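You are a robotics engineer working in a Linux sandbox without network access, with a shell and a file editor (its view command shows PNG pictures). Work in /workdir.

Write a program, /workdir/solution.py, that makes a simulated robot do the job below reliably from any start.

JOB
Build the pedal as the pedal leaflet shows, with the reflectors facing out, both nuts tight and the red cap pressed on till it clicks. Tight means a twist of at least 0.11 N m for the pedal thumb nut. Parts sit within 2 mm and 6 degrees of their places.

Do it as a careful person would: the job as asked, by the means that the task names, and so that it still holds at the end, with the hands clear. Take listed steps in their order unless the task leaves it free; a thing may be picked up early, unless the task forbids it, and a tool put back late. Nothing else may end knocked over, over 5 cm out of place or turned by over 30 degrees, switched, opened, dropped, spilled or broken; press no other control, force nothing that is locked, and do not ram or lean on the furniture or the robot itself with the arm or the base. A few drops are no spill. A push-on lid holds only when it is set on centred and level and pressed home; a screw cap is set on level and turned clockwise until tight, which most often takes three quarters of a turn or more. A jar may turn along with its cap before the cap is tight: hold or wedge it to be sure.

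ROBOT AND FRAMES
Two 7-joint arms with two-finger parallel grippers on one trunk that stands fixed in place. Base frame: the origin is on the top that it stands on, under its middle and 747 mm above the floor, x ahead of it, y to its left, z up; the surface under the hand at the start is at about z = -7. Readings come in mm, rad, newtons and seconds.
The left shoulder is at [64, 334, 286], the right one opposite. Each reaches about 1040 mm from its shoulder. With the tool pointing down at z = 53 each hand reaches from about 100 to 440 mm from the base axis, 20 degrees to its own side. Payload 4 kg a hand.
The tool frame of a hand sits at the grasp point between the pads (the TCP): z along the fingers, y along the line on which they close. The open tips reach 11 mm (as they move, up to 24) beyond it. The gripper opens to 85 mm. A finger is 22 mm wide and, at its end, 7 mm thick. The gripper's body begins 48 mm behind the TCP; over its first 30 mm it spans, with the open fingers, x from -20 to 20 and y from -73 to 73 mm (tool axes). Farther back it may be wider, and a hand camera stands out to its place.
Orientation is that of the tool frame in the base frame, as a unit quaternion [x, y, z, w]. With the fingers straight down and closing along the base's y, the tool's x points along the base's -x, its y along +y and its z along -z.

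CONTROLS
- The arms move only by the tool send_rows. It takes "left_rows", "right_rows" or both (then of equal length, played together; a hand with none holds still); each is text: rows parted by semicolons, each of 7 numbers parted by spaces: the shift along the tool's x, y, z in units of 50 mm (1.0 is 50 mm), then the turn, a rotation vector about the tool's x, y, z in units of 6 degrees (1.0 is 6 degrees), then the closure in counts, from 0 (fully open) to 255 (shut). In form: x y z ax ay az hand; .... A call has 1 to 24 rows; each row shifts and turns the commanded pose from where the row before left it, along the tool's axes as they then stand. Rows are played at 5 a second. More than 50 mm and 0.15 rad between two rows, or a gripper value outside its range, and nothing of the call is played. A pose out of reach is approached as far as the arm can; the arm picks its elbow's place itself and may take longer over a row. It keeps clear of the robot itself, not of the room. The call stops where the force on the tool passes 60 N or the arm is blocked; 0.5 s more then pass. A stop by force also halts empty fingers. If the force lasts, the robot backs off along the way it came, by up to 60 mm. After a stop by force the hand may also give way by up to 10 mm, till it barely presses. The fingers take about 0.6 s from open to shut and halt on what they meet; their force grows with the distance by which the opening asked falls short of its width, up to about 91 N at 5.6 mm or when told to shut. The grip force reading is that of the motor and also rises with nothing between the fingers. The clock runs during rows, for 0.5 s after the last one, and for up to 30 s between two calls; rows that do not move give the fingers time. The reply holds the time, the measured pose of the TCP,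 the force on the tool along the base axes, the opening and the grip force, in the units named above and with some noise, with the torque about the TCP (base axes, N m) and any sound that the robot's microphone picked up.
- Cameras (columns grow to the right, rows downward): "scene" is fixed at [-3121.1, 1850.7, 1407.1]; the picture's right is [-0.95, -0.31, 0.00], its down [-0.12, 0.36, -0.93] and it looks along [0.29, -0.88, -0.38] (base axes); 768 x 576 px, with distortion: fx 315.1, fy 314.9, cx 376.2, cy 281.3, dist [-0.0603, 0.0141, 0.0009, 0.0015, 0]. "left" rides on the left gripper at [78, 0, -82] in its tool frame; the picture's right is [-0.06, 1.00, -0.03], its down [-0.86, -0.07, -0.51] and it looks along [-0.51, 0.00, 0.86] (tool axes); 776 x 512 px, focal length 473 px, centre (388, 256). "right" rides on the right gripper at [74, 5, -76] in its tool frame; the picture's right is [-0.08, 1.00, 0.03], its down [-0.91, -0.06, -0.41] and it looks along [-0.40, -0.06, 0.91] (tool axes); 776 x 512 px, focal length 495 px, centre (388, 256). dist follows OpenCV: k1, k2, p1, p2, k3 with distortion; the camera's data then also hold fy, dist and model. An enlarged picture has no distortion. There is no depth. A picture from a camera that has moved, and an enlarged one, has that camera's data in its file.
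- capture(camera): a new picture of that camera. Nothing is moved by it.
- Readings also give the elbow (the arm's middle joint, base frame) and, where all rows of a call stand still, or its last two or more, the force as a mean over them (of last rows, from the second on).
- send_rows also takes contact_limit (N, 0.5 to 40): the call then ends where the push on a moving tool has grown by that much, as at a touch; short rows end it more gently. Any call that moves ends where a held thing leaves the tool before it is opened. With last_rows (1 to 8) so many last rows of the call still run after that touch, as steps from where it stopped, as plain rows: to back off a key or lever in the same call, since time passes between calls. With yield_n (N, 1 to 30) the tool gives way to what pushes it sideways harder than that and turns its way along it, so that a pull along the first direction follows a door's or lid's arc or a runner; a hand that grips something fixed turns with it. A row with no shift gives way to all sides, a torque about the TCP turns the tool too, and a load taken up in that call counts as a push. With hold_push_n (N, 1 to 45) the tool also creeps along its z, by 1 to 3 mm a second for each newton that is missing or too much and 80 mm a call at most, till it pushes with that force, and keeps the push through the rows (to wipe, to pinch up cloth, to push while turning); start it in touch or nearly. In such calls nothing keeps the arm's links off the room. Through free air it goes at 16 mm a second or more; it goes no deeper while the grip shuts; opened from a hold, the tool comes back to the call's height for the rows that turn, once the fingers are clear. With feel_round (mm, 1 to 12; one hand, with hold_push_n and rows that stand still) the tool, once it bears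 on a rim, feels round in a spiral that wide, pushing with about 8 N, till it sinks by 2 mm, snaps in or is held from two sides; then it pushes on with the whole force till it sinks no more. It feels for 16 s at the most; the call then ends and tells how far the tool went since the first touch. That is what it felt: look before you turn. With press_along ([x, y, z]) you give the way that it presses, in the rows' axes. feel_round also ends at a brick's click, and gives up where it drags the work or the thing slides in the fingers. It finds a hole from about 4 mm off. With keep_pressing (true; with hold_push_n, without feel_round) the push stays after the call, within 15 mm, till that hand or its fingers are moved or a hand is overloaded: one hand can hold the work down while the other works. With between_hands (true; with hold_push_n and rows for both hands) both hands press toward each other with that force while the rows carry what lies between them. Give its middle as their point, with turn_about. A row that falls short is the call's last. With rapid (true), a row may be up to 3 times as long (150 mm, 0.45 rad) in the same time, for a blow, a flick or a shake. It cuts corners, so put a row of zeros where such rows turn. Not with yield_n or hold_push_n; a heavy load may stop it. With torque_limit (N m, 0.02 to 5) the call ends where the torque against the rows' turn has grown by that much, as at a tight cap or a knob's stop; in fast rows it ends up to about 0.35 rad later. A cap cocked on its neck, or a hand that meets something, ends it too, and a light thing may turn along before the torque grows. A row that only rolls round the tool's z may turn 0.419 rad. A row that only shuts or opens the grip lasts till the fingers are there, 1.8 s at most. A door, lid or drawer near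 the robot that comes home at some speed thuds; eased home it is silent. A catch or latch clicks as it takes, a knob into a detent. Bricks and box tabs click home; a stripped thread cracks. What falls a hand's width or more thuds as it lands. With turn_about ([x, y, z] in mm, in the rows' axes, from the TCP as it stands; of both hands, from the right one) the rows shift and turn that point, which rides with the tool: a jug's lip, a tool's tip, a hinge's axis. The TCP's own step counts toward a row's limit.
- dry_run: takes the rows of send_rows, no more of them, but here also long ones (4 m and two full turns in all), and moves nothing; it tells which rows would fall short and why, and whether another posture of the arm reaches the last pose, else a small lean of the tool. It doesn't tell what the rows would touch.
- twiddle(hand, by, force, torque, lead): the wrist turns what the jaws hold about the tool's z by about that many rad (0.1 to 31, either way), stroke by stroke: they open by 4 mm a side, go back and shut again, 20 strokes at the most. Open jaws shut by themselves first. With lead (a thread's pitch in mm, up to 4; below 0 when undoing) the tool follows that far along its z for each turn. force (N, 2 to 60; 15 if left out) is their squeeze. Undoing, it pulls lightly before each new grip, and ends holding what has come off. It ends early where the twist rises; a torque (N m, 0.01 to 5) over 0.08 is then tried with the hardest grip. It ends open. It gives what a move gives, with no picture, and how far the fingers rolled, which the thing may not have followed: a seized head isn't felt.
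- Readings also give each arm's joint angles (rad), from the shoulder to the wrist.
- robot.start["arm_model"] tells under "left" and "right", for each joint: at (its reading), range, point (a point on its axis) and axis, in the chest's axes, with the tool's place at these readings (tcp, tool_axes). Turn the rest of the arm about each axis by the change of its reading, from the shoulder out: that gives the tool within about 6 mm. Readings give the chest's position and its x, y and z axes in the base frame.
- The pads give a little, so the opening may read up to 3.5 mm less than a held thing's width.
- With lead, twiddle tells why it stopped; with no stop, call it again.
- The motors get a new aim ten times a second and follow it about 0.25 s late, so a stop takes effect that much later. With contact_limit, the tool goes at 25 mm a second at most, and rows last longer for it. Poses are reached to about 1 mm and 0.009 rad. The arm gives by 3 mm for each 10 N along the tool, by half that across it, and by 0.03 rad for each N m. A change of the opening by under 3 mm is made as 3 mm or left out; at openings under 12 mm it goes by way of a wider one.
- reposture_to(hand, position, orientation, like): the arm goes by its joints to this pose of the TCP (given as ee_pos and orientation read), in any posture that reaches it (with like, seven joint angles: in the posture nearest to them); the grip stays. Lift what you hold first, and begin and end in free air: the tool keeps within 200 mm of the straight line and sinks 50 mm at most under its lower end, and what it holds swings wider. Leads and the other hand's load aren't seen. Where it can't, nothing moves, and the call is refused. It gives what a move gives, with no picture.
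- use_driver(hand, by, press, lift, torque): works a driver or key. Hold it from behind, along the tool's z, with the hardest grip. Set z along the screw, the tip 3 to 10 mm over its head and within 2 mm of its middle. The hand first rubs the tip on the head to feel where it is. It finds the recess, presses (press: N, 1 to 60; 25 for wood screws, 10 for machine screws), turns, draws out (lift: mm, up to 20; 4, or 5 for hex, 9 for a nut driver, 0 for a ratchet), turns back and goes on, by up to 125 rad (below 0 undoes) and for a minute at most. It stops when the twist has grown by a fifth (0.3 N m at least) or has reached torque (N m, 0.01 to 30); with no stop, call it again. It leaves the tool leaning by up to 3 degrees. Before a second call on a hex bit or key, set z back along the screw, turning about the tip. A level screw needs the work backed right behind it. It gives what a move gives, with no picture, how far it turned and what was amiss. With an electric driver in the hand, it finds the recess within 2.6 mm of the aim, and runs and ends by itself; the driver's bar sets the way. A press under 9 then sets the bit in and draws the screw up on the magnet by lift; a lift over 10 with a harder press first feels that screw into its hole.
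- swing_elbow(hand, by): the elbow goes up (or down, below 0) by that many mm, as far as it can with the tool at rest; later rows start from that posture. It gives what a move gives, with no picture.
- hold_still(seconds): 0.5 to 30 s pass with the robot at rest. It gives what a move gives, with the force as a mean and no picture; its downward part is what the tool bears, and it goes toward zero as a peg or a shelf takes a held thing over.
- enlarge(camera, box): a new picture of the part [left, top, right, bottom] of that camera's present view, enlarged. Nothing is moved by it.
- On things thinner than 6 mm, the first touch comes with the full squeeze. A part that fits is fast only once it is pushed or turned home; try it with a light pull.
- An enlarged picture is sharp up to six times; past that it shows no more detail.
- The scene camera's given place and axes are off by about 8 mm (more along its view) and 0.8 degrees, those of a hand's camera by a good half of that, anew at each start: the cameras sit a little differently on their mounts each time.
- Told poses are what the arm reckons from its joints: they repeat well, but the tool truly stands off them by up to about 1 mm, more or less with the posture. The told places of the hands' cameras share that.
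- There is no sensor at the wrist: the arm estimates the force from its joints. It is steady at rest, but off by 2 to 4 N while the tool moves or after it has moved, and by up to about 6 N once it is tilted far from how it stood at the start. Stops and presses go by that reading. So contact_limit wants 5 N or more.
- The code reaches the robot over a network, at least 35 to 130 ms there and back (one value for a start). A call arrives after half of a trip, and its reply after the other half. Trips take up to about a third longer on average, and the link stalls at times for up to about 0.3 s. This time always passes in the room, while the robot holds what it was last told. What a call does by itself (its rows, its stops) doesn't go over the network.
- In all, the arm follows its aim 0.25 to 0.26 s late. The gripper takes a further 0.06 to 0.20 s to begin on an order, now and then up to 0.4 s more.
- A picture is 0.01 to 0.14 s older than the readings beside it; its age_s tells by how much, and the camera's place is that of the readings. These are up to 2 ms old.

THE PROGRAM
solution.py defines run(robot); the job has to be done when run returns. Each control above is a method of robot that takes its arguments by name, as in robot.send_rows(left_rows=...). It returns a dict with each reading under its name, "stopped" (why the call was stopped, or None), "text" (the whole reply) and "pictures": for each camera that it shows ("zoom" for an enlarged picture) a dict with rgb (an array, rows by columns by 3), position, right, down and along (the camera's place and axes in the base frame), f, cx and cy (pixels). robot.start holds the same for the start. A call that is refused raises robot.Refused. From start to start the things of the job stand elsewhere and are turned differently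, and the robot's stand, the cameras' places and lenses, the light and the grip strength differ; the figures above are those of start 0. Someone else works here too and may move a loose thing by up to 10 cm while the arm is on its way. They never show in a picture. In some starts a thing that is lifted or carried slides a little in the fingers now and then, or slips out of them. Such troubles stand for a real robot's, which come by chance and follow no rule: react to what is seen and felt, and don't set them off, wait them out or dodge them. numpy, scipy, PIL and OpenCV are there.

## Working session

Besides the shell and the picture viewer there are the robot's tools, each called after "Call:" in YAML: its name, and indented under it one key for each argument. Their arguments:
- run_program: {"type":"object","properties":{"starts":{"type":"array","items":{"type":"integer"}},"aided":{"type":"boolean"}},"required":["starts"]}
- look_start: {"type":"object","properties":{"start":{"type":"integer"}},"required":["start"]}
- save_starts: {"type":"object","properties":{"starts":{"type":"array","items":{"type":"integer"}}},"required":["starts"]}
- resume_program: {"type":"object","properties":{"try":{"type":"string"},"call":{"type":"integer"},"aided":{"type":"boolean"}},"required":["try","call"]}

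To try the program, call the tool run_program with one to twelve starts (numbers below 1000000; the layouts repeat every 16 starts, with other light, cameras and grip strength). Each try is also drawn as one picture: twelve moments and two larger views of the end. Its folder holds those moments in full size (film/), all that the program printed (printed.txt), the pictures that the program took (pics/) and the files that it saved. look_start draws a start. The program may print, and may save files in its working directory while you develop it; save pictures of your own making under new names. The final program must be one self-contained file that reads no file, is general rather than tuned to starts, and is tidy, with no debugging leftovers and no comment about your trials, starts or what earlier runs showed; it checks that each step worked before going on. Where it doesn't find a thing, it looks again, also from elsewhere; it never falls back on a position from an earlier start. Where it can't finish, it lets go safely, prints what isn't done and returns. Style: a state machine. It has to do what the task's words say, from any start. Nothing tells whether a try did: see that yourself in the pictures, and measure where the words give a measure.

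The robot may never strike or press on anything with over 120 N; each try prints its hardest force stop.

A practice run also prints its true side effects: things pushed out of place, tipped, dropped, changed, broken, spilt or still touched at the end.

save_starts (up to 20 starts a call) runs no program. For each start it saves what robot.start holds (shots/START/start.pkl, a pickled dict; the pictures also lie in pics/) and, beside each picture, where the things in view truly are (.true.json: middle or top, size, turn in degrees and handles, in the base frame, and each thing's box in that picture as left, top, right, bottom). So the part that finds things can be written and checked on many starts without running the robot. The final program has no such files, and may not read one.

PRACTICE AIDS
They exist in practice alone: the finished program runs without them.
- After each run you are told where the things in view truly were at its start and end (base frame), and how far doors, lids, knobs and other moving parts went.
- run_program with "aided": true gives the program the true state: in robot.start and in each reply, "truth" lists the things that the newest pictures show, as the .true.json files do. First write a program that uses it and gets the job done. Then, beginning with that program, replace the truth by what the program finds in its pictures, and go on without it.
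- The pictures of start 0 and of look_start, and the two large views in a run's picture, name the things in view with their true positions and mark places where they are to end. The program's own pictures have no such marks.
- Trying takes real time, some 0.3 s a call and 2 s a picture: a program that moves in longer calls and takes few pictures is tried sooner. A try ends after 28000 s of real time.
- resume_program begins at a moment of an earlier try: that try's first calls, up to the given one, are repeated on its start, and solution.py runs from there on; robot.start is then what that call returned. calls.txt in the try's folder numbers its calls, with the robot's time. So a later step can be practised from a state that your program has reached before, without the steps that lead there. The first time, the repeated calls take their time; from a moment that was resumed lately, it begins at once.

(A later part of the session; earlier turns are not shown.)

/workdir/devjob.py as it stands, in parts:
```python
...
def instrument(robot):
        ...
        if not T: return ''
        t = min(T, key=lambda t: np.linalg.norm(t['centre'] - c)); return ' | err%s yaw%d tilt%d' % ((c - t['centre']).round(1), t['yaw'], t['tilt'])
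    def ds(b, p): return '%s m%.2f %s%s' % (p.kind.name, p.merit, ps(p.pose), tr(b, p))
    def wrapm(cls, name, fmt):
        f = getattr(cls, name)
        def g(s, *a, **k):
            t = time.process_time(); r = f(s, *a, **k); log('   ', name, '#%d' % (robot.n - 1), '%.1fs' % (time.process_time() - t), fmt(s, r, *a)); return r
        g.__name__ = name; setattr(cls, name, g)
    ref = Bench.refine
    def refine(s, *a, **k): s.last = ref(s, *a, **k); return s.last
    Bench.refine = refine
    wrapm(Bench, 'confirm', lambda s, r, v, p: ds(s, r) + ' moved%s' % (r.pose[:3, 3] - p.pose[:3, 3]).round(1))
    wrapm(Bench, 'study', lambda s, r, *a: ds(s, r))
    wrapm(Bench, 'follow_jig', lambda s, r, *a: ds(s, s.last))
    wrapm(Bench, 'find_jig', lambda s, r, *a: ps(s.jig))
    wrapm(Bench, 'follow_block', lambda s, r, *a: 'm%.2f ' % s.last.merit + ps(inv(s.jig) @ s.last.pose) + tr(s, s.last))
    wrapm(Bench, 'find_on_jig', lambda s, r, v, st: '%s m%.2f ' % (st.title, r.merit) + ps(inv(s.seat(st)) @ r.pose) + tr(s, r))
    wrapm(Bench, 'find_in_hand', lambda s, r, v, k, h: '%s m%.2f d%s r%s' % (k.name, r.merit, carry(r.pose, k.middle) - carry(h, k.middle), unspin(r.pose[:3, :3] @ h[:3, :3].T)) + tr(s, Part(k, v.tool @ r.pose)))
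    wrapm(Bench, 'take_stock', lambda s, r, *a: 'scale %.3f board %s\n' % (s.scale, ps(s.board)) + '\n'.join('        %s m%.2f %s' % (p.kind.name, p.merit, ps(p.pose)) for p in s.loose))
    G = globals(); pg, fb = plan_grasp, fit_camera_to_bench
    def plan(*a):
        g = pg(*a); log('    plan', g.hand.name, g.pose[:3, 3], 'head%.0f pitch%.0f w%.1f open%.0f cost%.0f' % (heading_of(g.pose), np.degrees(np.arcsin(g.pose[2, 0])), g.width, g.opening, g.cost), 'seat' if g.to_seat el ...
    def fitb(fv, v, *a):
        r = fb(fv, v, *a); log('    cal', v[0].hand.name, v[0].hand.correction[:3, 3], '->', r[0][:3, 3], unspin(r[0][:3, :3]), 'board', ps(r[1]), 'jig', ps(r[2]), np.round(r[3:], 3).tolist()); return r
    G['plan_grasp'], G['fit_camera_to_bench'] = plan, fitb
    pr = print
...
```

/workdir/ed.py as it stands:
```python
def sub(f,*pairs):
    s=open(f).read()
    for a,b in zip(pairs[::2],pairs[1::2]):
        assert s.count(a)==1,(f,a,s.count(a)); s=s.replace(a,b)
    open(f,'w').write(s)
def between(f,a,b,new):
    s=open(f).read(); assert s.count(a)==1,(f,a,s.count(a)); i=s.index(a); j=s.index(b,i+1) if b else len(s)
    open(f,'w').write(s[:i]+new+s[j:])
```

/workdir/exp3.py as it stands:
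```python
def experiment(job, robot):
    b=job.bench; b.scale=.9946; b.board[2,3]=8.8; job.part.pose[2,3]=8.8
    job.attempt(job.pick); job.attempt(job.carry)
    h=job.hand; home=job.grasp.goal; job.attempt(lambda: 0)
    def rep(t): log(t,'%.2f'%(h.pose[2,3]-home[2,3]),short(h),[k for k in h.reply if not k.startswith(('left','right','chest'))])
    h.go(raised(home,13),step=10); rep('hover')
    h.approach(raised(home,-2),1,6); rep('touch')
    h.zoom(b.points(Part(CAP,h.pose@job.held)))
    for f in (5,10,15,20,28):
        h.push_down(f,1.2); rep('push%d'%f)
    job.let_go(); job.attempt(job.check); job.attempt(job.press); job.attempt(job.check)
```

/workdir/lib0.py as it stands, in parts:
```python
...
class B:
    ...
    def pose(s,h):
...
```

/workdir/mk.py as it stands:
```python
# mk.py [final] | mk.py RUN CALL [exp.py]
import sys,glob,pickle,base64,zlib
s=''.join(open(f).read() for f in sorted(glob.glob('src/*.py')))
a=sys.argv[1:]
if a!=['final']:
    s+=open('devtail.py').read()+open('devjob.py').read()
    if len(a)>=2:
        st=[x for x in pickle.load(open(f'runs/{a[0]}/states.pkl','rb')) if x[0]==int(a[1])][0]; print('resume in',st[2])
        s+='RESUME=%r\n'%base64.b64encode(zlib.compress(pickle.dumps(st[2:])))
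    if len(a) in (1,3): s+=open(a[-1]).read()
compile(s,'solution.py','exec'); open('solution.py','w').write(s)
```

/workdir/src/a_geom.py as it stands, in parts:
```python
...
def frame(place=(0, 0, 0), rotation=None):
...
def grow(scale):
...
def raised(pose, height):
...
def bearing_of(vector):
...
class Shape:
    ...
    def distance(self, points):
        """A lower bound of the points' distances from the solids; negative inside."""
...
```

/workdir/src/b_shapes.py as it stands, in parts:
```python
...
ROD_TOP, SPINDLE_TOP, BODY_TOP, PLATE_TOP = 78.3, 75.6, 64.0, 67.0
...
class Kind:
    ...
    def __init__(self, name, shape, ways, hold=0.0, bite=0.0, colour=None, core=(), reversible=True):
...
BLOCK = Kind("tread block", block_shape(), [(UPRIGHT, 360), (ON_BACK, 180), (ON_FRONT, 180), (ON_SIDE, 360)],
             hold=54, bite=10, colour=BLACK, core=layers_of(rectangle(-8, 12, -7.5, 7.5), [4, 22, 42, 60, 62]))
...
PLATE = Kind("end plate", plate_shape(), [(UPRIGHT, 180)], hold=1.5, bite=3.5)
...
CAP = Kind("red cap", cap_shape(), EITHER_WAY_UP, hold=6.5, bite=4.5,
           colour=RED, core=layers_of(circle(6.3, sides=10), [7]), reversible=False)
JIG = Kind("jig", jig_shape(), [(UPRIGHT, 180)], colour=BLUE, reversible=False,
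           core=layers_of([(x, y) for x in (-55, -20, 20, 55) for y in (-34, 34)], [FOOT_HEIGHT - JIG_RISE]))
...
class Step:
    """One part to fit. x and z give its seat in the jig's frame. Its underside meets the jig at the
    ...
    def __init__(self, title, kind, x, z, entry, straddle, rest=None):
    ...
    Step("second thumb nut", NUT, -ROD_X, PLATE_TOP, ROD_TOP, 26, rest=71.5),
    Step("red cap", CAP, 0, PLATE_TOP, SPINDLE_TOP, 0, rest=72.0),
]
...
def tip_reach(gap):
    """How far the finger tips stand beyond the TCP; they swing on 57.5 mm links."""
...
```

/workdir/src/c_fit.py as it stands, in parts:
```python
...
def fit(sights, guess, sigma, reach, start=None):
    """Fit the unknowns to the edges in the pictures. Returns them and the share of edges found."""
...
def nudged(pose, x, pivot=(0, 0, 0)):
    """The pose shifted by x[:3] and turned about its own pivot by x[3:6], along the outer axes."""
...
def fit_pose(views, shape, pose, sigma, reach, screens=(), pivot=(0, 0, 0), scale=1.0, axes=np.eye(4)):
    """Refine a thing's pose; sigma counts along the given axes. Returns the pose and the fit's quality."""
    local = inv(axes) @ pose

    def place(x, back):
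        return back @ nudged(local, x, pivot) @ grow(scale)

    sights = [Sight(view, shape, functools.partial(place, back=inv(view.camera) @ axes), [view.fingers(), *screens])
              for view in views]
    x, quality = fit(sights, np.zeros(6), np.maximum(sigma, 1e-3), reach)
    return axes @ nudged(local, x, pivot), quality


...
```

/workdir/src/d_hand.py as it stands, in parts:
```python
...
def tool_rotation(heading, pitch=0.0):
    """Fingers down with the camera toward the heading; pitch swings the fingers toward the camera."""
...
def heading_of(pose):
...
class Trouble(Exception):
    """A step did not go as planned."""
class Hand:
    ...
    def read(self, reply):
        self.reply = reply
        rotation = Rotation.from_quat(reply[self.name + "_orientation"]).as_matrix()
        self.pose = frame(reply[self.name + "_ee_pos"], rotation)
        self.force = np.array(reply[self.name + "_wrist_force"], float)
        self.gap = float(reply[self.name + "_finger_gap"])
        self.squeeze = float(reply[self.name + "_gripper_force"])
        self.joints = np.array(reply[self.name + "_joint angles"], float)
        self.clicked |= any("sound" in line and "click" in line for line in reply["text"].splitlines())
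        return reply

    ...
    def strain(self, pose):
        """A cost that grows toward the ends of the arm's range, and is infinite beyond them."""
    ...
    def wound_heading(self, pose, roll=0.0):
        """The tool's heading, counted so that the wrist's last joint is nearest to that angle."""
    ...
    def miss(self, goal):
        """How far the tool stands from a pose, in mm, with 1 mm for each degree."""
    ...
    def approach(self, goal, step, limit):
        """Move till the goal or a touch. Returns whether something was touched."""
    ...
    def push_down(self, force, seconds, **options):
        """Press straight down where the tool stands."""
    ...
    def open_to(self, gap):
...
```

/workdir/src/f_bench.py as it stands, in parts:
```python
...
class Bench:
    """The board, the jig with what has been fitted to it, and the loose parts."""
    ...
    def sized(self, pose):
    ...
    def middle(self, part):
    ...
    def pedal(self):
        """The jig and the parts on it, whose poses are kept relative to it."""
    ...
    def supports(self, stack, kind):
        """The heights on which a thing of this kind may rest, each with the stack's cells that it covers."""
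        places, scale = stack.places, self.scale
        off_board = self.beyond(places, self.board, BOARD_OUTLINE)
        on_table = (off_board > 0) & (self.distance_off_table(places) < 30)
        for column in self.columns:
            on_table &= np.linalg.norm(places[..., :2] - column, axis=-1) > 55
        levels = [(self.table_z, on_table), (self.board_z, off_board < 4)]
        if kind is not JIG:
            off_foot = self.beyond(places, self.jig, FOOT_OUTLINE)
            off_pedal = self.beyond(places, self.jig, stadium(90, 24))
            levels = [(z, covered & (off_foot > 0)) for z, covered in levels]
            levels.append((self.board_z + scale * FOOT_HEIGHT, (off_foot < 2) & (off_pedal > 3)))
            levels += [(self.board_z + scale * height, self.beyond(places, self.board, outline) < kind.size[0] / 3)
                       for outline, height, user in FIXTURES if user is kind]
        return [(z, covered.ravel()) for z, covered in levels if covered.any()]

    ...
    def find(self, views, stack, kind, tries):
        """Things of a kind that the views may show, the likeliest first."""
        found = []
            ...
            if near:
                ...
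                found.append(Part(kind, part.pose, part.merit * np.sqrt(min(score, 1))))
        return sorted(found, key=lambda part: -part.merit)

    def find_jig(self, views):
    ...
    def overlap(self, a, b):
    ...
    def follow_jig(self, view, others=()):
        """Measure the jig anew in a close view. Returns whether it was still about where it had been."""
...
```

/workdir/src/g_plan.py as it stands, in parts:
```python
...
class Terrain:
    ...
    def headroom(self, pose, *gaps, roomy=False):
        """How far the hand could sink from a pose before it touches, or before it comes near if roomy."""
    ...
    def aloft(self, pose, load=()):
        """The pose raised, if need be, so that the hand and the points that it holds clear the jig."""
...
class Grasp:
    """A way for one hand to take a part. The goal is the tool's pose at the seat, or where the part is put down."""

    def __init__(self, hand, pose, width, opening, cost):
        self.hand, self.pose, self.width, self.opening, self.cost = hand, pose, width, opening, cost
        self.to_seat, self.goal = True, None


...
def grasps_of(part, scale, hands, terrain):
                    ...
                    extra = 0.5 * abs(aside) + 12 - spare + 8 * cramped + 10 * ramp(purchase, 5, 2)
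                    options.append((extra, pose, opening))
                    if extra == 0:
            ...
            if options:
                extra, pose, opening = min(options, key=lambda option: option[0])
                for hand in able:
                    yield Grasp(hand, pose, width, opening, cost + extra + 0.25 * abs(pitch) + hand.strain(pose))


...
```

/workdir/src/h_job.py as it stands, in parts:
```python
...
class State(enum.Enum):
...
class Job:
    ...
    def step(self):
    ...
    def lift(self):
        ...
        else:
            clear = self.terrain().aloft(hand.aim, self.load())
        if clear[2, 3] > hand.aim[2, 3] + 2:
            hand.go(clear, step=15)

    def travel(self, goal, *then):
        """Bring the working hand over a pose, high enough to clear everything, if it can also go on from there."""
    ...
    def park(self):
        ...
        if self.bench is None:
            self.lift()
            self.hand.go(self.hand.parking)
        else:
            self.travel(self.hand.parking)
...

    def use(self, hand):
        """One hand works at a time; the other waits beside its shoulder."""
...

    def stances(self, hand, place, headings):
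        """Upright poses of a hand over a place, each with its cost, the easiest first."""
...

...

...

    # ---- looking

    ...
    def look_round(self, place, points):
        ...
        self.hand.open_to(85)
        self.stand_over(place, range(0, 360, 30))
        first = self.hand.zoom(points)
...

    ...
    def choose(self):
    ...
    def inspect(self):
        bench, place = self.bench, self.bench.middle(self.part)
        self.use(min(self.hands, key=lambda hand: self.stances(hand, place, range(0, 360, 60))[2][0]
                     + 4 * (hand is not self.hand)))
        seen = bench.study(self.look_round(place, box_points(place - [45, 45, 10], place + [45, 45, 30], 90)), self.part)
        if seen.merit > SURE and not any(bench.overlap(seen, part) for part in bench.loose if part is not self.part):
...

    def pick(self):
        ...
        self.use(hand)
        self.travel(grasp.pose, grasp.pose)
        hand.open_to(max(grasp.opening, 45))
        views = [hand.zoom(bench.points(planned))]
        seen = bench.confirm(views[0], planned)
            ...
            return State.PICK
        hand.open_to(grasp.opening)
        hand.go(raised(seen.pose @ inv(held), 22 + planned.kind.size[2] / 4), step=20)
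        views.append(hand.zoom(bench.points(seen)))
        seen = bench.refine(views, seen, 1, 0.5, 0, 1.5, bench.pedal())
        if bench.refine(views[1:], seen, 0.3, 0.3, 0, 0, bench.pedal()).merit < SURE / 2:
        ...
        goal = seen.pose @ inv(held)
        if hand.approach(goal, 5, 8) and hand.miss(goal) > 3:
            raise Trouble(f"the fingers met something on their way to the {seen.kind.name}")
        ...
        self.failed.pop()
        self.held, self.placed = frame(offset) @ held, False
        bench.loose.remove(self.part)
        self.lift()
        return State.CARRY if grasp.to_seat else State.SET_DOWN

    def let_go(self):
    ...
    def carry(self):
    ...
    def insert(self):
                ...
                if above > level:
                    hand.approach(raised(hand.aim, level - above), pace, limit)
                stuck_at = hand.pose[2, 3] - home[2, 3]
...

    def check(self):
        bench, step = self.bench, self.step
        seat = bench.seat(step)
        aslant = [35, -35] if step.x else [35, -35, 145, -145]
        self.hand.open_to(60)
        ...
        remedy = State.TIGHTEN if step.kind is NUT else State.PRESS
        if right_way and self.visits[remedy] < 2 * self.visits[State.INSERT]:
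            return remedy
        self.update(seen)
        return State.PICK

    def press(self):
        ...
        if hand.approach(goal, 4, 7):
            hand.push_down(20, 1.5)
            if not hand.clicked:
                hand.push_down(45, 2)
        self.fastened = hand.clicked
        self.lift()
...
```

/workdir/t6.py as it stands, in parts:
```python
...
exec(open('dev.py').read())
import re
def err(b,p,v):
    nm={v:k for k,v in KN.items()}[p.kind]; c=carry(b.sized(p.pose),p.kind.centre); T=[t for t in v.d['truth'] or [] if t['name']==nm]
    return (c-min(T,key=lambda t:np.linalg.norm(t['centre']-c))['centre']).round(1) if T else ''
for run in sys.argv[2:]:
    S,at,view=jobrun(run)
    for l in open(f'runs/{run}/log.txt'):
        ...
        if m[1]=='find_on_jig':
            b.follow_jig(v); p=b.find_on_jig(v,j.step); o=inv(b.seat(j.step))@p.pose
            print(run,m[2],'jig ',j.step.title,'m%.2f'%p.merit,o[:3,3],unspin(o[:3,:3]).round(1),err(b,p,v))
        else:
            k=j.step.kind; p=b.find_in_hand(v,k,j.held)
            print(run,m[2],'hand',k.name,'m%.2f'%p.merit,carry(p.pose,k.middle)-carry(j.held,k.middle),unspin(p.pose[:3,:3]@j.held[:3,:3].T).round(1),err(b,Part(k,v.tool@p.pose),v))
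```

```bash
cd /workdir && python3 - <<'E'
from ed import *
sub('src/c_fit.py','''sigma counts along the given axes. Returns the pose and the fit's quality."""''','''sigma counts along the given axes. Returns the pose and the fit's quality.

    Its size is left a little free, lest a small error in that be read as a large one in distance."""''',
'''        return back @ nudged(local, x, pivot) @ grow(scale)
''','''        return back @ nudged(local, x, pivot) @ frame(-x[6] * np.array(pivot)) @ grow(scale * (1 + x[6]))
''','fit(sights, np.zeros(6), np.maximum(sigma, 1e-3), reach)','fit(sights, np.zeros(7), np.maximum([*sigma, 0.012], 1e-3), reach)')
sub('exp3.py','job.part.pose[2,3]=8.8','job.choose(); job.part.pose[2,3]=8.8')
sub('t6.py','import re\n','import re\n_fit=fit\ndef fit(*a):\n    r=_fit(*a); SZ.append((r[1],r[0][-1])); return r\nSZ=[]\n',
 "b.follow_jig(v); p=","b.follow_jig(v); js=SZ[-1]; SZ.clear(); p=","err(b,p,v))\n        else","err(b,p,v),'size %.3f'%max(SZ)[1],'jig %.2f %.3f'%js)\n        else","k=j.step.kind;","SZ.clear(); k=j.step.kind;","p.pose),v))","p.pose),v),np.round(SZ,3).tolist())")
E
python3 t6.py . 015_start3; python3 mk.py 015_start3 392 exp3.py
```

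```text
015_start3 22 hand bearing m0.87 [-0.04  0.06 -0.05] [-0.1 -0.1 -0. ] [-0.4  0.8 -1.2] [[0.871, 0.002], [0.875, 0.001]]
015_start3 23 jig  lower bearing m0.66 [-0.11 -0.13  0.31] [ 0.5 -0.2 -0. ] [0.1 0.6 0.3] size -0.006 jig 0.68 -0.007
015_start3 26 hand barrel m0.69 [0.48 0.01 0.65] [-0.2 -0.2 -0. ] [-0.3 -0.5  0. ] [[0.688, -0.014], [0.696, -0.005]]
015_start3 27 jig  barrel m0.75 [ 0.13  0.2  -0.75] [-0.1  0.3  0. ] [-0.3  0.9 -1.2] size -0.001 jig 0.65 -0.005
015_start3 30 hand bearing m0.88 [-0.27  0.05 -0.24] [ 0.  0. -0.] [-0.1  0.3 -1. ] [[0.875, 0.002], [0.882, -0.0]]
015_start3 31 jig  upper bearing m0.58 [0.47 0.21 5.06] [-0.1 -0.2  0. ] [-0.3 -0.8 -0.9] size 0.004 jig 0.70 -0.005
015_start3 32 jig  upper bearing m0.81 [ 0.22  0.11 -0.42] [-0.1 -0.1  0. ] [-0.7 -0.4 -0.3] size 0.003 jig 0.67 -0.002
015_start3 33 jig  upper bearing m0.80 [0.75 0.48 0.71] [-0. -0.  0.] [-0.2 -0.8  0.8] size -0.005 jig 0.68 -0.003
015_start3 36 jig  upper bearing m0.79 [0.85 0.24 0.8 ] [ 0.1  0.2 -0. ] [-0.7  0.1  0.9] size -0.007 jig 0.68 -0.003
015_start3 39 hand tread block m0.67 [0.14 0.05 0.37] [-0.6 -0.2  1. ] [-0.2  0.2 -1.2] [[0.67, -0.016], [0.667, -0.008]]
015_start3 40 jig  first tread block m0.64 [ 0.03 -0.12 -0.51] [-0.1 -0.1  0.3] [-0.8  0.1 -0.9] size -0.021 jig 0.57 -0.004
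015_start3 43 hand tread block m0.61 [ 0.14 -0.07  0.32] [-0.  -0.1  0.3] [ 0.4 -0.4 -0.1] [[0.607, -0.016], [0.658, -0.009]]
015_start3 44 jig  second tread block m0.67 [ 0.42  0.19 -0.84] [ 0.1  0.1 -0.6] [ 0.2 -0.6 -1.2] size -0.006 jig 0.58 -0.000
015_start3 47 hand reflector m0.79 [0.38 0.09 0.46] [ 0.4 -0.1  0.1] [ 0.7 -0.2 -0.8] [[0.792, -0.011], [0.796, -0.007]]
015_start3 48 jig  first reflector m0.75 [-0.16 -0.17 -0.02] [-0.5  0.1 -0.2] [-0.5 -0.5 -0.4] size -0.001 jig 0.58 -0.004
015_start3 49 jig  first reflector m0.74 [-0.13 -0.11  0.02] [-0.3  0.1 -0.1] [-0.3 -0.3 -0.4] size -0.001 jig 0.61 -0.004
015_start3 52 hand reflector m0.59 [ 0.34 -0.4   0.39] [ 1.2 -0.  -0.2] [ 0.4 -0.5 -0.7] [[0.594, -0.011], [0.672, -0.004]]
015_start3 53 jig  second reflector m0.78 [ 0.07  0.06 -0.17] [ 0.2 -0.  -0.2] [-0.3 -1.2 -0.6] size -0.003 jig 0.65 0.000
015_start3 60 hand end plate m0.76 [ 0.47 -0.14  0.49] [0.  0.1 0.2] [0.3 1.1 0.7] [[0.762, -0.012], [0.771, -0.005]]
015_start3 61 jig  end plate m0.64 [0.14 0.39 0.25] [-1.7  0.9 -0.2] [ 0.3 -0.9  0.2] size 0.009 jig 0.63 -0.001
015_start3 64 hand thumb nut m0.68 [-0.19  0.04 -0.06] [ 0.1 -0.1  0. ] [-0.5 -0.2 -0.6] [[0.68, -0.008], [0.703, -0.01]]
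015_start3 65 jig  first thumb nut m0.70 [ 0.15 -0.07 -0.54] [ 0.2 -0.3  0. ] [-0.6  0.7 -1.2] size -0.003 jig 0.67 -0.008
015_start3 68 hand thumb nut m0.68 [ 0.42 -0.09  0.59] [ 0.1 -1.4 -0. ] [-0.1  0.2  0.9] [[0.683, -0.015], [0.711, -0.011]]
015_start3 69 jig  second thumb nut m0.70 [ 0.1   0.11 -0.37] [0.5 0.1 0. ] [-0.2 -0.8 -1. ] size -0.004 jig 0.67 -0.002
015_start3 72 hand red cap m0.68 [ 0.02 -0.03  0.18] [ 0.1 -0.1 -0. ] [-0.4 -0.2 -0.5] [[0.678, -0.014], [0.688, -0.01]]
015_start3 73 jig  red cap m0.06 [-0.07  0.24 -0.23] [-0.1 -0.   0. ] [-1.3 12.2 -2.4] size 0.001 jig 0.68 -0.006
resume in choose
```

Call:
resume_program:
  try: "015_start3"
  call: 392
  aided: true

```text
start 3: the program ran to its end; ended at 1106 s after 44 calls; force stops 0; side effects: none; picture: runs/017_start3/film.png
truly, at the start (base frame, mm): rubber tread block middle [292.0, -152.0, 41.0], turned -177.0 degrees; pedal end plate middle [352.0, -229.0, 23.0], turned 112.0 degrees; pedal thumb nut middle [308.0, -234.0, 16.0], turned 97.0 degrees; cassette leaflet middle [556.0, 249.0, 123.0], turned -84.0 degrees; pedal leaflet middle [546.0, -244.0, 123.0], turned -77.0 degrees; pedal board middle [268.0, -12.0, 11.0], turned -84.0 degrees; pedal spindle in its jig middle [213.0, -18.0, 69.0], turned -84.0 degrees
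truly, at the end (base frame, mm): pedal barrel middle [214.0, -19.0, 82.0], turned -4.0 degrees; rubber tread block middle [211.0, 12.0, 82.0], turned 96.0 degrees; rubber tread block middle [217.0, -48.0, 82.0], turned -83.0 degrees; pedal reflector middle [218.0, -57.0, 81.0], turned 96.0 degrees; pedal end plate middle [214.0, -19.0, 115.0], turned -84.0 degrees; pedal thumb nut middle [211.0, 10.0, 124.0], turned -157.0 degrees; pedal thumb nut middle [217.0, -46.0, 124.0], turned -6.0 degrees; dust cap middle [214.0, -18.0, 124.0], turned -54.0 degrees; pedal spindle in its jig middle [214.0, -18.0, 69.0], turned -84.0 degrees; pedal board middle [268.0, -12.0, 11.0], turned -84.0 degrees; hub in its jig middle [354.0, -3.0, -158.0], turned -84.0 degrees; pedal leaflet middle [546.0, -244.0, 123.0], turned -77.0 degrees; cassette leaflet middle [556.0, 249.0, 123.0], turned -84.0 degrees; cassette board middle [400.0, 1.0, -224.0], turned -84.0 degrees
check: the red cap stands 0.6 mm high
check: the red cap stands 0.2 mm high
```

```bash
cd /workdir; cut -c1-330 runs/017_start3/log.txt; python3 mv.py 017_start3 17-44; python3 dv.py 3 0.65 017_start3 3,4,5
```

```text
PICK red cap call 0 t1044
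    plan left [ 259.57 -306.31   34.87] head-75 pitch-0 w17.6 open30 cost4 seat
    confirm #0 0.1s red cap m0.84 [ 259.66 -305.96    8.82] yaw0.0 tilt[0. 0.] | err[-0.3  0.  -0.7] yaw-45 tilt0 moved[0.1 0.4 0. ]
CARRY red cap call 13 t1065
    follow_jig #2 0.0s jig m0.79 [213.84 -17.64  49.76] yaw-84.1 tilt[-0.  0.] | err[-0.2  0.4 -0.8] yaw-84 tilt0
    find_in_hand #2 0.0s red cap m0.67 d[-0.69  0.01 -0.43] r[ 0.01 -0.23 -0.  ] | err[ 0.3 -0.7 -0.9] yaw-54 tilt0
<LAMBDA> red cap call 16 t1068
hover 12.50 p[214.2 -19.  154.7] F[-0.7  0.5 -0.9] Tz0.02 gap17.6 sq37  ['stopped', 'text', 'time_s', 'truth', 'pictures']
touch 2.00 p[214.1 -18.8 144.2] F[-0.5 -0.7 -0.4] Tz0.08 gap17.6 sq37 ["stopped in row 14 (left hand): the force on the tool changed by as much as was asked; the commanded pose now lies on the row's line, as far along as t"] ['stopped', 'text', 'time_s', 'stopped in row 14 (left hand)', 'truth', 'pictures']
push5 1.90 p[214.1 -19.  144.1] F[-1.3  0.8  6.6] Tz0.08 gap17.6 sq37  ['stopped', 'text', 'time_s', 'truth', 'pictures']
push10 1.90 p[214.1 -19.1 144.1] F[-1.6  1.2  9.2] Tz0.08 gap17.6 sq37  ['stopped', 'text', 'time_s', 'truth', 'pictures']
push15 1.80 p[214.2 -19.2 144. ] F[-2.6  2.6 16.4] Tz0.08 gap17.6 sq37  ['stopped', 'text', 'time_s', 'truth', 'pictures']
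push20 1.70 p[214.3 -19.2 143.9] F[-3.7  3.7 21.4] Tz0.07 gap17.6 sq37  ['stopped', 'text', 'time_s', 'truth', 'pictures']
push28 1.60 p[214.4 -19.3 143.8] F[-4.8  5.  28.7] Tz0.08 gap17.6 sq37  ['stopped', 'text', 'time_s', 'truth', 'pictures']
CHECK red cap call 27 t1086
    follow_jig #4 0.0s jig m0.55 [213.79 -17.88  49.76] yaw-84.1 tilt[-0.  0.] | err[-0.2  0.1 -0.8] yaw-84 tilt0
    find_on_jig #4 0.1s red cap m0.77 [-0.07 -0.1   0.59] yaw-0.0 tilt[-0.2 -0.3] | err[-0.4  0.2 -2.5] yaw-54 tilt0
  >> check: the red cap stands 0.6 mm high
PRESS red cap call 31 t1090
CHECK red cap call 40 t1103
    follow_jig #5 0.0s jig m0.55 [214.05 -17.95  49.75] yaw-84.1 tilt[-0.  0.] | err[ 0.   0.  -0.8] yaw-84 tilt0
    find_on_jig #5 0.1s red cap m0.77 [-0.1  -0.05  0.22] yaw-0.0 tilt[-0.3 -0.2] | err[-0.   0.2 -0.9] yaw-54 tilt0
  >> check: the red cap stands 0.2 mm high
17 t1070 l 3 214  [214.2 -19.0 154.7] F [-0.7 0.5 -0.9] g 17.6 37.3 
18 t1073 l 15 214 {cl6} [214.1 -18.8 144.2] F [-0.5 -0.7 -0.4] g 17.6 36.8 ["stopped in row 14 (left hand): TOUCH"]
19 enlarge pic 3
20 t1075 l 6 214 {'hold_push_n': 5 'press_along': [-0.0029695798164623578 0.002681426518908059 0.9999919957417346]} [214.1 -19.0 144.1] F [-1.3 0.8 6.6] g 17.6 37.1 
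21 t1076 l 6 214 {'hold_push_n': 10 'press_along': [-0.0056509837194038464 -0.0002881521443322075 0.9999839915475374]} [214.1 -19.1 144.1] F [-1.6 1.2 9.2] g 17.6 36.9 
22 t1078 l 6 214 {'hold_push_n': 15 'press_along': [-0.0056509837194038464 -0.0002881521443322075 0.9999839915475374]} [214.2 -19.2 144.0] F [-2.6 2.6 16.4] g 17.6 36.8 
23 t1080 l 6 214 {'hold_push_n': 20 'press_along': [-0.0056509837194038464 -0.0002881521443322075 0.9999839915475374]} [214.3 -19.2 143.9] F [-3.7 3.7 21.4] g 17.6 37.2 
24 t1082 l 6 214 {'hold_push_n': 28 'press_along': [-0.0056509837194038464 -0.0002881521443322075 0.9999839915475374]} [214.4 -19.3 143.8] F [-4.8 5.0 28.7] g 17.6 36.7 
25 t1084 l 1 178  [214.2 -19.2 144.2] F [-0.8 -0.2 -0.3] g 25.6 0.0 
26 t1085 l 3 178  [214.0 -18.8 158.5] F [-0.8 0.6 -1.3] g 25.6 0.0 
27 t1086 l 3 178  [214.4 -19.4 169.4] F [-0.5 1.2 -1.6] g 25.6 0.1 
# CHECK
28 t1088 l 1 75  [214.5 -19.3 169.3] F [-0.4 1.1 -1.5] g 60.4 0.1 
30 t1090 l 7 75  [213.4 -17.3 169.3] F [-0.5 -0.1 -0.9] g 60.4 0.0 
31 enlarge pic 4
# PRESS
33 t1092 l 7 75  [213.8 -18.0 170.3] F [-0.2 -0.2 -1.0] g 60.4 0.2 
34 t1093 l 1 255  [213.9 -17.9 169.6] F [-1.4 1.1 -0.2] g 0.0 62.4 
35 t1095 l 5 255 {cl7} [214.1 -18.5 155.9] F [-0.8 0.8 0.9] g 0.0 67.9 ["stopped in row 5 (left hand): TOUCH"]
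36 t1097 l 8 255 {'hold_push_n': 20 'press_along': [-0.0028228976354985878 -0.00014983533097126262 0.9999960043911743]} [214.4 -19.0 155.4] F [-3.4 3.1 21.5] g 0.0 68.0 
37 t1100 l 10 255 {'hold_push_n': 45 'press_along': [-0.0 -0.0 1.0]} [214.4 -18.9 154.3] F [-7.4 6.6 43.1] g 0.0 67.6 ['heard: snap']
38 t1101 l 3 255  [214.1 -18.8 154.7] F [-0.9 0.5 7.8] g 0.0 68.3 
39 t1102 l 3 255  [214.3 -17.8 166.3] F [-2.2 0.7 -0.7] g 0.0 62.1 
40 t1103 l 2 255  [214.7 -19.0 169.4] F [-2.3 0.2 -0.6] g 0.0 62.3 
# CHECK
41 t1104 l 1 75  [214.7 -19.0 169.3] F [-2.3 0.2 -0.6] g 60.0 0.1 
43 t1106 l 7 75  [213.9 -18.1 169.8] F [-0.7 1.2 1.3] g 60.0 0.0 
44 enlarge pic 5
```

View /workdir/v/a.png

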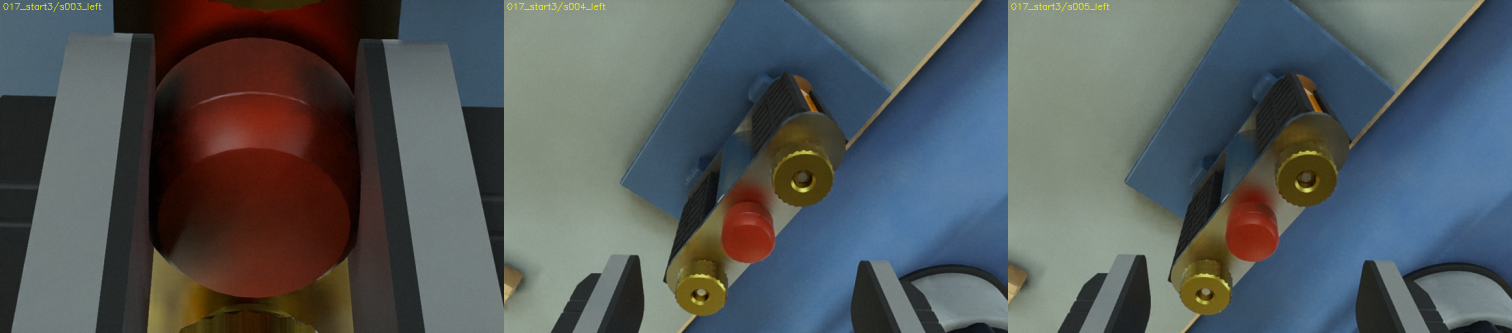

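```bash
cd /workdir && python3 - <<'E'
from ed import *
sub('src/d_hand.py','''any("sound" in line and "click" in line for line in reply["text"].splitlines())''','''any(sound in str(reply.get("heard")) for sound in ("snap", "click"))''')
sub('src/b_shapes.py','Step("red cap", CAP, 0, PLATE_TOP, SPINDLE_TOP, 0, rest=72.0)','Step("red cap", CAP, 0, 67.7, SPINDLE_TOP, 0, rest=69.0)')
sub('src/g_plan.py','''    def __init__(self, hand, pose, width, opening, cost):
        self.hand, self.pose, self.width, self.opening, self.cost = hand, pose, width, opening, cost
''','''    def __init__(self, hand, pose, width, opening, purchase, cost):
        self.hand, self.pose, self.width, self.opening = hand, pose, width, opening
        self.purchase, self.cost = purchase, cost
''','options.append((extra, pose, opening))','options.append((extra, pose, opening, purchase))',
'''                extra, pose, opening = min(options, key=lambda option: option[0])
                for hand in able:
                    yield Grasp(hand, pose, width, opening, cost + extra + 0.25 * abs(pitch) + hand.strain(pose))
''','''                extra, pose, opening, purchase = min(options, key=lambda option: option[0])
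                extra += cost + 0.25 * abs(pitch)
                for hand in able:
                    yield Grasp(hand, pose, width, opening, purchase, extra + hand.strain(pose))
''')
sub('src/f_bench.py','''(off_foot < 2) & (off_pedal > 3)))
''','''(off_foot < 2) & (off_pedal > 3)))
            kinds = [part.kind for part in self.fitted]
            levels.append((self.jig[2, 3] + scale * (BODY_TOP * (BLOCK in kinds) + 3 * (PLATE in kinds)), off_pedal < 0))
''','''        return sorted(found, key=lambda part: -part.merit)
''','''        fitted = [] if kind is JIG else [part for part in self.pedal() if part.kind is kind]
        found = [part for part in found if not any(self.overlap(part, other) for other in fitted)]
        return sorted(found, key=lambda part: -part.merit)
''')
between('src/h_job.py','    def stances(self','    # ---- looking','''    def effort(self, hand, pose):
        """What it costs a hand to take up a pose."""
        return hand.strain(pose) + abs(hand.wound_heading(pose) - hand.wound_heading(hand.aim, hand.joints[6])) / 40

    def viewpoint(self, hand, place, headings=range(0, 360, 30)):
        """The easiest upright pose from which a hand's camera sees a place, and its cost."""
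        terrain, options = self.terrain(), []
        for heading, ahead, rise in itertools.product(headings, (0, 60, 120), (0, 60)):
            pose = raised(terrain.aloft(frame(place, tool_rotation(heading)) @ frame(ahead * X)), rise)
            options.append((self.effort(hand, pose) + (ahead + rise) / 8, pose))
        options.sort(key=lambda option: option[0])
        return next((option for option in options if terrain.headroom(option[1], 85, roomy=True) > 0), (np.inf, None))

    def stand_over(self, place, headings=range(0, 360, 30)):
        cost, pose = self.viewpoint(self.hand, place, headings)
        if not np.isfinite(cost):
            raise Trouble(f"the {self.hand.name} hand can't get to where it should look")
        self.travel(pose)

    def at_seat(self, x, z, gap):
        """The upright pose with the finger tips at a place on the jig, closing across the line of the rods."""
        along = bearing_of(self.bench.jig[:3, 0])
        place = carry(self.bench.sized(self.bench.jig), [x, 0, z]) + tip_reach(gap) * Z
        options = [(hand, frame(place, tool_rotation(heading))) for hand in self.hands for heading in (along, along + 180)]
        hand, pose = min(options, key=lambda option: self.effort(*option) + 8 * (option[0] is not self.hand))
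        self.use(hand)
        return pose

''')
sub('src/h_job.py','self.stand_over(place, range(0, 360, 30))','self.stand_over(place)',
'''        self.use(min(self.hands, key=lambda hand: self.stances(hand, place, range(0, 360, 60))[2][0]
                     + 4 * (hand is not self.hand)))
''','''        self.use(min(self.hands, key=lambda hand: self.viewpoint(hand, place)[0] + 4 * (hand is not self.hand)))
''',
'''        self.travel(grasp.pose, grasp.pose)
        hand.open_to(max(grasp.opening, 45))
''','''        if grasp.pose[2, 2] < -0.98:
            self.travel(grasp.pose, grasp.pose)
        else:
            hand.open_to(85)
            self.stand_over(bench.middle(planned), heading_of(grasp.pose) + np.arange(-90, 91, 30))
''','''        hand.open_to(grasp.opening)
''','''        hand.open_to(grasp.opening)
        if grasp.pose[2, 2] >= -0.98:
            self.travel(grasp.pose, grasp.pose)
''',
'''        if hand.approach(goal, 5, 8) and hand.miss(goal) > 3:''','''        if hand.approach(raised(goal, -1.5 * (grasp.purchase < 4)), 5, 8) and hand.miss(goal) > 3:''',
'''hand.approach(raised(hand.aim, level - above), pace, limit)''','''hand.approach(raised(hand.aim, level - 1 - above), pace, limit)''',
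'''            hand.push_down(20, 1.5)
            if not hand.clicked:
                hand.push_down(45, 2)
''','''            hand.push_down(45 if step.kind is CAP or self.visits[State.PRESS] > 1 else 20, 3)
''',
'''        if clear[2, 3] > hand.aim[2, 3] + 2:
''','''        if self.placed and self.held is not None:
            if hand.approach(clear, 5, 15):
                self.let_go()
                raise Trouble(f"the {self.step.title} won't come off the jig")
            self.placed = False
        elif clear[2, 3] > hand.aim[2, 3] + 2:
''','''        self.held, self.placed = frame(offset) @ held, False
        bench.loose.remove(self.part)
''','''        self.held = frame(offset) @ held
        bench.loose.remove(self.part)
''','''            self.lift()
            self.placed = False
''','''            self.lift()
''','''        seat = bench.seat(step)
        aslant''','''        bench.loose = [part for part in bench.loose if part is not self.part]
        seat = bench.seat(step)
        aslant''','''        if right_way and self.visits[remedy] < 2 * self.visits[State.INSERT]:
            return remedy
''','''        if right_way and self.visits[remedy] < 2 * self.visits[State.INSERT]:
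            return remedy
        if right_way and off[2, 3] < 2.5:
            return remedy if self.visits[remedy] < 5 else State.WITHDRAW
''')
sub('devjob.py',"np.round(r[3:], 3).tolist()","'s%.4f' % r[3]","    ref = Bench.refine\n","""    ref = Bench.refine; fit0 = fit
    def fit1(*a): r = fit0(*a); SZ.append(r[0][-1]); return r
    SZ = []; globals()['fit'] = fit1
""","ds(s, s.last))","ds(s, s.last) + ' sz%.3f' % SZ[-1])","v.tool @ r.pose)))","v.tool @ r.pose)) + ' sz%.3f' % SZ[-2])")
E
python3 mk.py
```

```text
(no output)
```

Call:
run_program:
  starts: [1,4]
  aided: true

```text
start 1: the program ran to its end; ended at 794 s after 461 calls; force stops 0; side effects: none; picture: runs/018_start1/film.png
truly, at the start (base frame, mm): pedal thumb nut middle [418.0, -186.0, 4.0], turned 86.0 degrees; cassette leaflet middle [569.0, 182.0, 124.0], turned -87.0 degrees; pedal leaflet middle [559.0, -255.0, 124.0], turned -87.0 degrees; pedal board middle [268.0, -63.0, 10.0], turned -87.0 degrees; pedal spindle in its jig middle [216.0, -66.0, 64.0], turned -87.0 degrees; bicycle bell middle [759.0, -33.0, 46.0], turned -18.0 degrees
truly, at the end (base frame, mm): pedal bearing middle [205.0, -216.0, 19.0], turned -95.0 degrees; pedal bearing middle [209.0, -281.0, 19.0], turned -83.0 degrees; pedal barrel middle [201.0, -446.0, 8.0], turned 5.0 degrees; rubber tread block middle [193.0, 167.0, 38.0], turned 2.0 degrees; pedal reflector middle [278.0, 183.0, 37.0], turned 87.0 degrees; rubber tread block middle [96.0, 83.0, 27.0], turned -98.0 degrees; pedal reflector middle [282.0, 115.0, 37.0], turned 93.0 degrees; pedal end plate middle [341.0, -272.0, 21.0], turned 99.0 degrees; pedal thumb nut middle [418.0, -186.0, 4.0], turned 86.0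 degrees; pedal thumb nut middle [288.0, -276.0, 15.0], turned -176.0 degrees; dust cap middle [161.0, -346.0, 4.0], turned 159.0 degrees
inspect: no bearing is where one was thought to be
inspect: no bearing is where one was thought to be
pick: the bearing is no longer under the fingers
inspect: no bearing is where one was thought to be
inspect: no bearing is where one was thought to be
inspect: no bearing is where one was thought to be
inspect: no bearing is where one was thought to be
inspect: no bearing is where one was thought to be
inspect: no bearing is where one was thought to be
inspect: no bearing is where one was thought to be
inspect: no bearing is where one was thought to be
Not done: lower bearing, barrel, upper bearing, first tread block, second tread block, first reflector, second reflector, end plate, first thumb nut, second thumb nut, red cap

start 4: the program ran to its end; ended at 960 s after 483 calls; force stops 0; side effects: none; picture: runs/018_start4/film.png
truly, at the start (base frame, mm): pedal reflector middle [303.0, 101.0, 35.0], turned 85.0 degrees; pedal end plate middle [313.0, -293.0, 18.0], turned 87.0 degrees; pedal thumb nut middle [263.0, -237.0, 11.0], turned 95.0 degrees; pedal board middle [263.0, -69.0, 7.0], turned -93.0 degrees; pedal spindle in its jig middle [209.0, -66.0, 63.0], turned -93.0 degrees; cassette leaflet middle [586.0, 147.0, 123.0], turned -93.0 degrees; pedal leaflet middle [538.0, -325.0, 123.0], turned -88.0 degrees
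truly, at the end (base frame, mm): pedal bearing middle [209.0, -66.0, 48.0], turned -112.0 degrees; pedal bearing middle [209.0, -66.0, 103.0], turned -104.0 degrees; rubber tread block middle [211.0, -37.0, 75.0], turned 88.0 degrees; pedal reflector middle [207.0, -104.0, 74.0], turned -92.0 degrees; rubber tread block middle [208.0, -95.0, 75.0], turned -93.0 degrees; pedal reflector middle [211.0, -28.0, 74.0], turned 88.0 degrees; pedal end plate middle [210.0, -66.0, 108.0], turned 88.0 degrees; pedal thumb nut middle [143.0, -168.0, 1.0], turned -131.0 degrees; pedal thumb nut middle [208.0, -93.0, 116.0], turned -29.0 degrees; dust cap middle [319.0, -371.0, 11.0], turned -45.0 degrees
The lower bearing is home.
The barrel is home.
inspect: the left hand can't get to where it should look
inspect: the left hand can't get to where it should look
pick: the left arm can't follow the planned way
pick: there is no room to take the bearing
check: the upper bearing stands 4.2 mm high
The upper bearing is home.
The first tread block is home.
The second tread block is home.
The first reflector is home.
check: the second reflector stands 1.9 mm high
The second reflector is home.
The end plate is home.
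The first thumb nut is home.
carry: the right arm can't follow the planned way
carry: the right arm can't follow the planned way
carry: the right arm can't follow the planned way
set_down: the right arm can't follow the planned way
set_down: the right arm can't follow the planned way
set_down: the right arm can't follow the planned way
set_down: the right arm can't follow the planned way
set_down: the right arm can't follow the planned way
set_down: the right arm can't follow the planned way
set_down: the right arm can't follow the planned way
set_down: the right arm can't follow the planned way
set_down: the right arm can't follow the planned way
set_down: the right arm can't follow the planned way
set_down: the right arm can't follow the planned way
set_down: the right arm can't follow the planned way
set_down: the right arm can't follow the planned way
set_down: the right arm can't follow the planned way
set_down: the right arm can't follow the planned way
Not done: second thumb nut, red cap
```

```bash
cd /workdir; cut -c1-210 runs/018_start1/log.txt | grep -v "^CHOOSE" | head -62; python3 dv.py 4 0.5 018_start1 0,3,5,8,11,13,16,18,20,21,22,7
```

```text
SURVEY lower bearing call 0 t0
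    find_jig #15 1.3s [215.02 -66.1   46.36] yaw-87.3 tilt[ 0. -0.]
    cal left [ 0.11  1.23 -0.09] -> [ 0.37  1.6  -0.37] [ 0.11 -0.24 -0.01] board [267.11 -63.05   8.38] yaw-87.2 tilt[ 0. -0.] jig [215.98 -65.62  46.79] yaw-87.1 tilt[ 0. -0.] s0.9323
    cal right [ 2.61  1.66 -6.54] -> [ 2.66  2.04 -7.24] [0.32 0.03 0.32] board [267.68 -63.84   7.7 ] yaw-87.2 tilt[ 0. -0.] jig [216.36 -65.99  46.16] yaw-87.3 tilt[ 0. -0.] s0.9335
    take_stock #19 13.2s scale 0.933 board [267.4  -63.44   8.04] yaw-87.2 tilt[ 0. -0.]
        red cap m0.84 [ 160.69 -346.49   -2.96] yaw0.0 tilt[0. 0.]
        bearing m0.78 [ 204.81 -216.13   15.53] yaw-0.0 tilt[-0.  0.]
        thumb nut m0.77 [ 287.78 -275.9     7.79] yaw-0.0 tilt[0. 0.]
        bearing m0.75 [ 208.08 -281.42   15.75] yaw0.0 tilt[-0.  0.]
        thumb nut m0.71 [ 417.69 -186.7    -3.32] yaw0.0 tilt[-0.  0.]
        tread block m0.62 [95.89 85.41 -3.05] yaw-99.0 tilt[-0. -0.]
        reflector m0.57 [277.29 183.36   8.01] yaw86.1 tilt[0. 0.]
        tread block m0.57 [190.62 167.16   8.16] yaw1.7 tilt[-0. -0.]
        end plate m0.55 [ 340.58 -272.7    19.13] yaw98.5 tilt[0. 0.]
        reflector m0.42 [281.9  115.04   7.75] yaw89.0 tilt[ 0. -0.]
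        barrel m0.33 [ 198.42 -417.26    8.22] yaw4.8 tilt[  4.8 -57.1]
PICK lower bearing call 56 t85
    plan left [ 204.81 -216.13   39.66] head-75 pitch0 w17.7 open30 cost0 seat
    confirm #20 0.0s bearing m0.00 [ 204.4  -215.79   15.55] yaw-0.0 tilt[-0. -0.] | err[-0.6  0.2 -0.4] yaw-95 tilt0 moved[-0.4  0.3  0. ]
INSPECT lower bearing call 64 t119
    study #22 1.3s bearing m0.11 [ 158.53 -143.89    4.46] yaw44.5 tilt[ 41.4 -34.5] | err[-44.3  70.3 -13.5] yaw-95 tilt0
  >> inspect: no bearing is where one was thought to be
SEARCH lower bearing call 76 t142
    find_jig #34 1.4s [216.57 -65.86  46.12] yaw-87.3 tilt[-0. -0.]
    take_stock #34 13.4s scale 0.933 board [267.4  -63.44   8.04] yaw-87.2 tilt[ 0. -0.]
        red cap m0.85 [ 161.14 -346.51   -3.11] yaw0.0 tilt[0. 0.]
        thumb nut m0.73 [ 288.35 -275.76    8.06] yaw0.0 tilt[0. 0.]
        bearing m0.71 [ 208.49 -281.43   15.71] yaw0.0 tilt[-0.  0.]
        thumb nut m0.61 [ 418.07 -186.52   -3.36] yaw-0.0 tilt[-0.  0.]
        tread block m0.59 [96.15 85.59 -3.26] yaw-99.0 tilt[-0. -0.]
        end plate m0.58 [ 341.19 -272.73   19.2 ] yaw98.5 tilt[0. 0.]
        tread block m0.57 [190.94 167.36   8.01] yaw2.3 tilt[ 0. -0.]
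        reflector m0.55 [277.1  183.53   8.06] yaw80.9 tilt[ 0. -0.]
        bearing m0.45 [ 205.22 -216.18   15.59] yaw0.0 tilt[-0.  0.]
        reflector m0.44 [281.86 115.28   7.74] yaw88.0 tilt[ 0. -0.]
        barrel m0.32 [ 199.23 -417.07    8.66] yaw5.0 tilt[  5.  -57.1]
PICK lower bearing call 106 t184
    plan left [ 208.49 -281.43   39.84] head-75 pitch0 w17.7 open30 cost0 seat
    confirm #35 0.0s bearing m0.00 [ 208.   -280.55   15.73] yaw0.0 tilt[-0.  0.] | err[-1.   0.5 -0.2] yaw-83 tilt0 moved[-0.5  0.9  0. ]
INSPECT lower bearing call 112 t211
    study #37 0.4s bearing m0.63 [ 166.91 -350.95    5.76] yaw45.1 tilt[ 40.6 -40.5] | err[-39.9 -72.1 -13.2] yaw-83 tilt0
  >> inspect: no bearing is where one was thought to be
SEARCH lower bearing call 118 t218
    find_jig #49 1.3s [216.21 -65.74  46.32] yaw-87.2 tilt[-0. -0.]
    take_stock #49 13.2s scale 0.933 board [267.4  -63.44   8.04] yaw-87.2 tilt[ 0. -0.]
        red cap m0.84 [ 160.55 -346.51   -2.96] yaw-0.0 tilt[0. 0.]
        thumb nut m0.78 [ 287.82 -275.83    7.7 ] yaw0.0 tilt[0. 0.]
        thumb nut m0.73 [ 417.92 -186.45   -3.33] yaw-0.0 tilt[-0.  0.]
        tread block m0.63 [96.06 85.38 -2.75] yaw-98.5 tilt[ 0. -0.]
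        reflector m0.57 [277.2  183.23   8.25] yaw87.7 tilt[0. 0.]
        tread block m0.55 [190.95 167.09   8.48] yaw2.7 tilt[ 0. -0.]
        end plate m0.53 [ 340.69 -272.72   19.  ] yaw98.5 tilt[ 0. -0.]
        bearing m0.46 [ 207.94 -281.38   15.5 ] yaw-0.0 tilt[0. 0.]
        bearing m0.46 [ 204.83 -216.1    15.59] yaw0.0 tilt[-0.  0.]
        reflector m0.44 [281.88 115.16   7.8 ] yaw93.1 tilt[ 0. -0.]
        barrel m0.33 [ 199.07 -417.2     8.25] yaw4.5 tilt[  4.5 -57.1]
PICK lower bearing call 144 t247
    plan left [ 207.94 -281.38   39.63] head-75 pitch0 w17.7 open30 cost0 seat
    confirm #50 0.0s bearing m0.00 [ 207.85 -280.99   15.52] yaw-0.0 tilt[0. 0.] | err[-1.1  0.  -0.5] yaw-83 tilt0 moved[-0.1  0.4  0. ]
INSPECT lower bearing call 150 t273
    study #52 0.4s bearing m0.62 [ 173.64 -343.67   16.93] yaw45.3 tilt[ 40.7 -40.3] | err[-33.2 -64.8  -2.1] yaw-83 tilt0
PICK lower bearing call 156 t279
```

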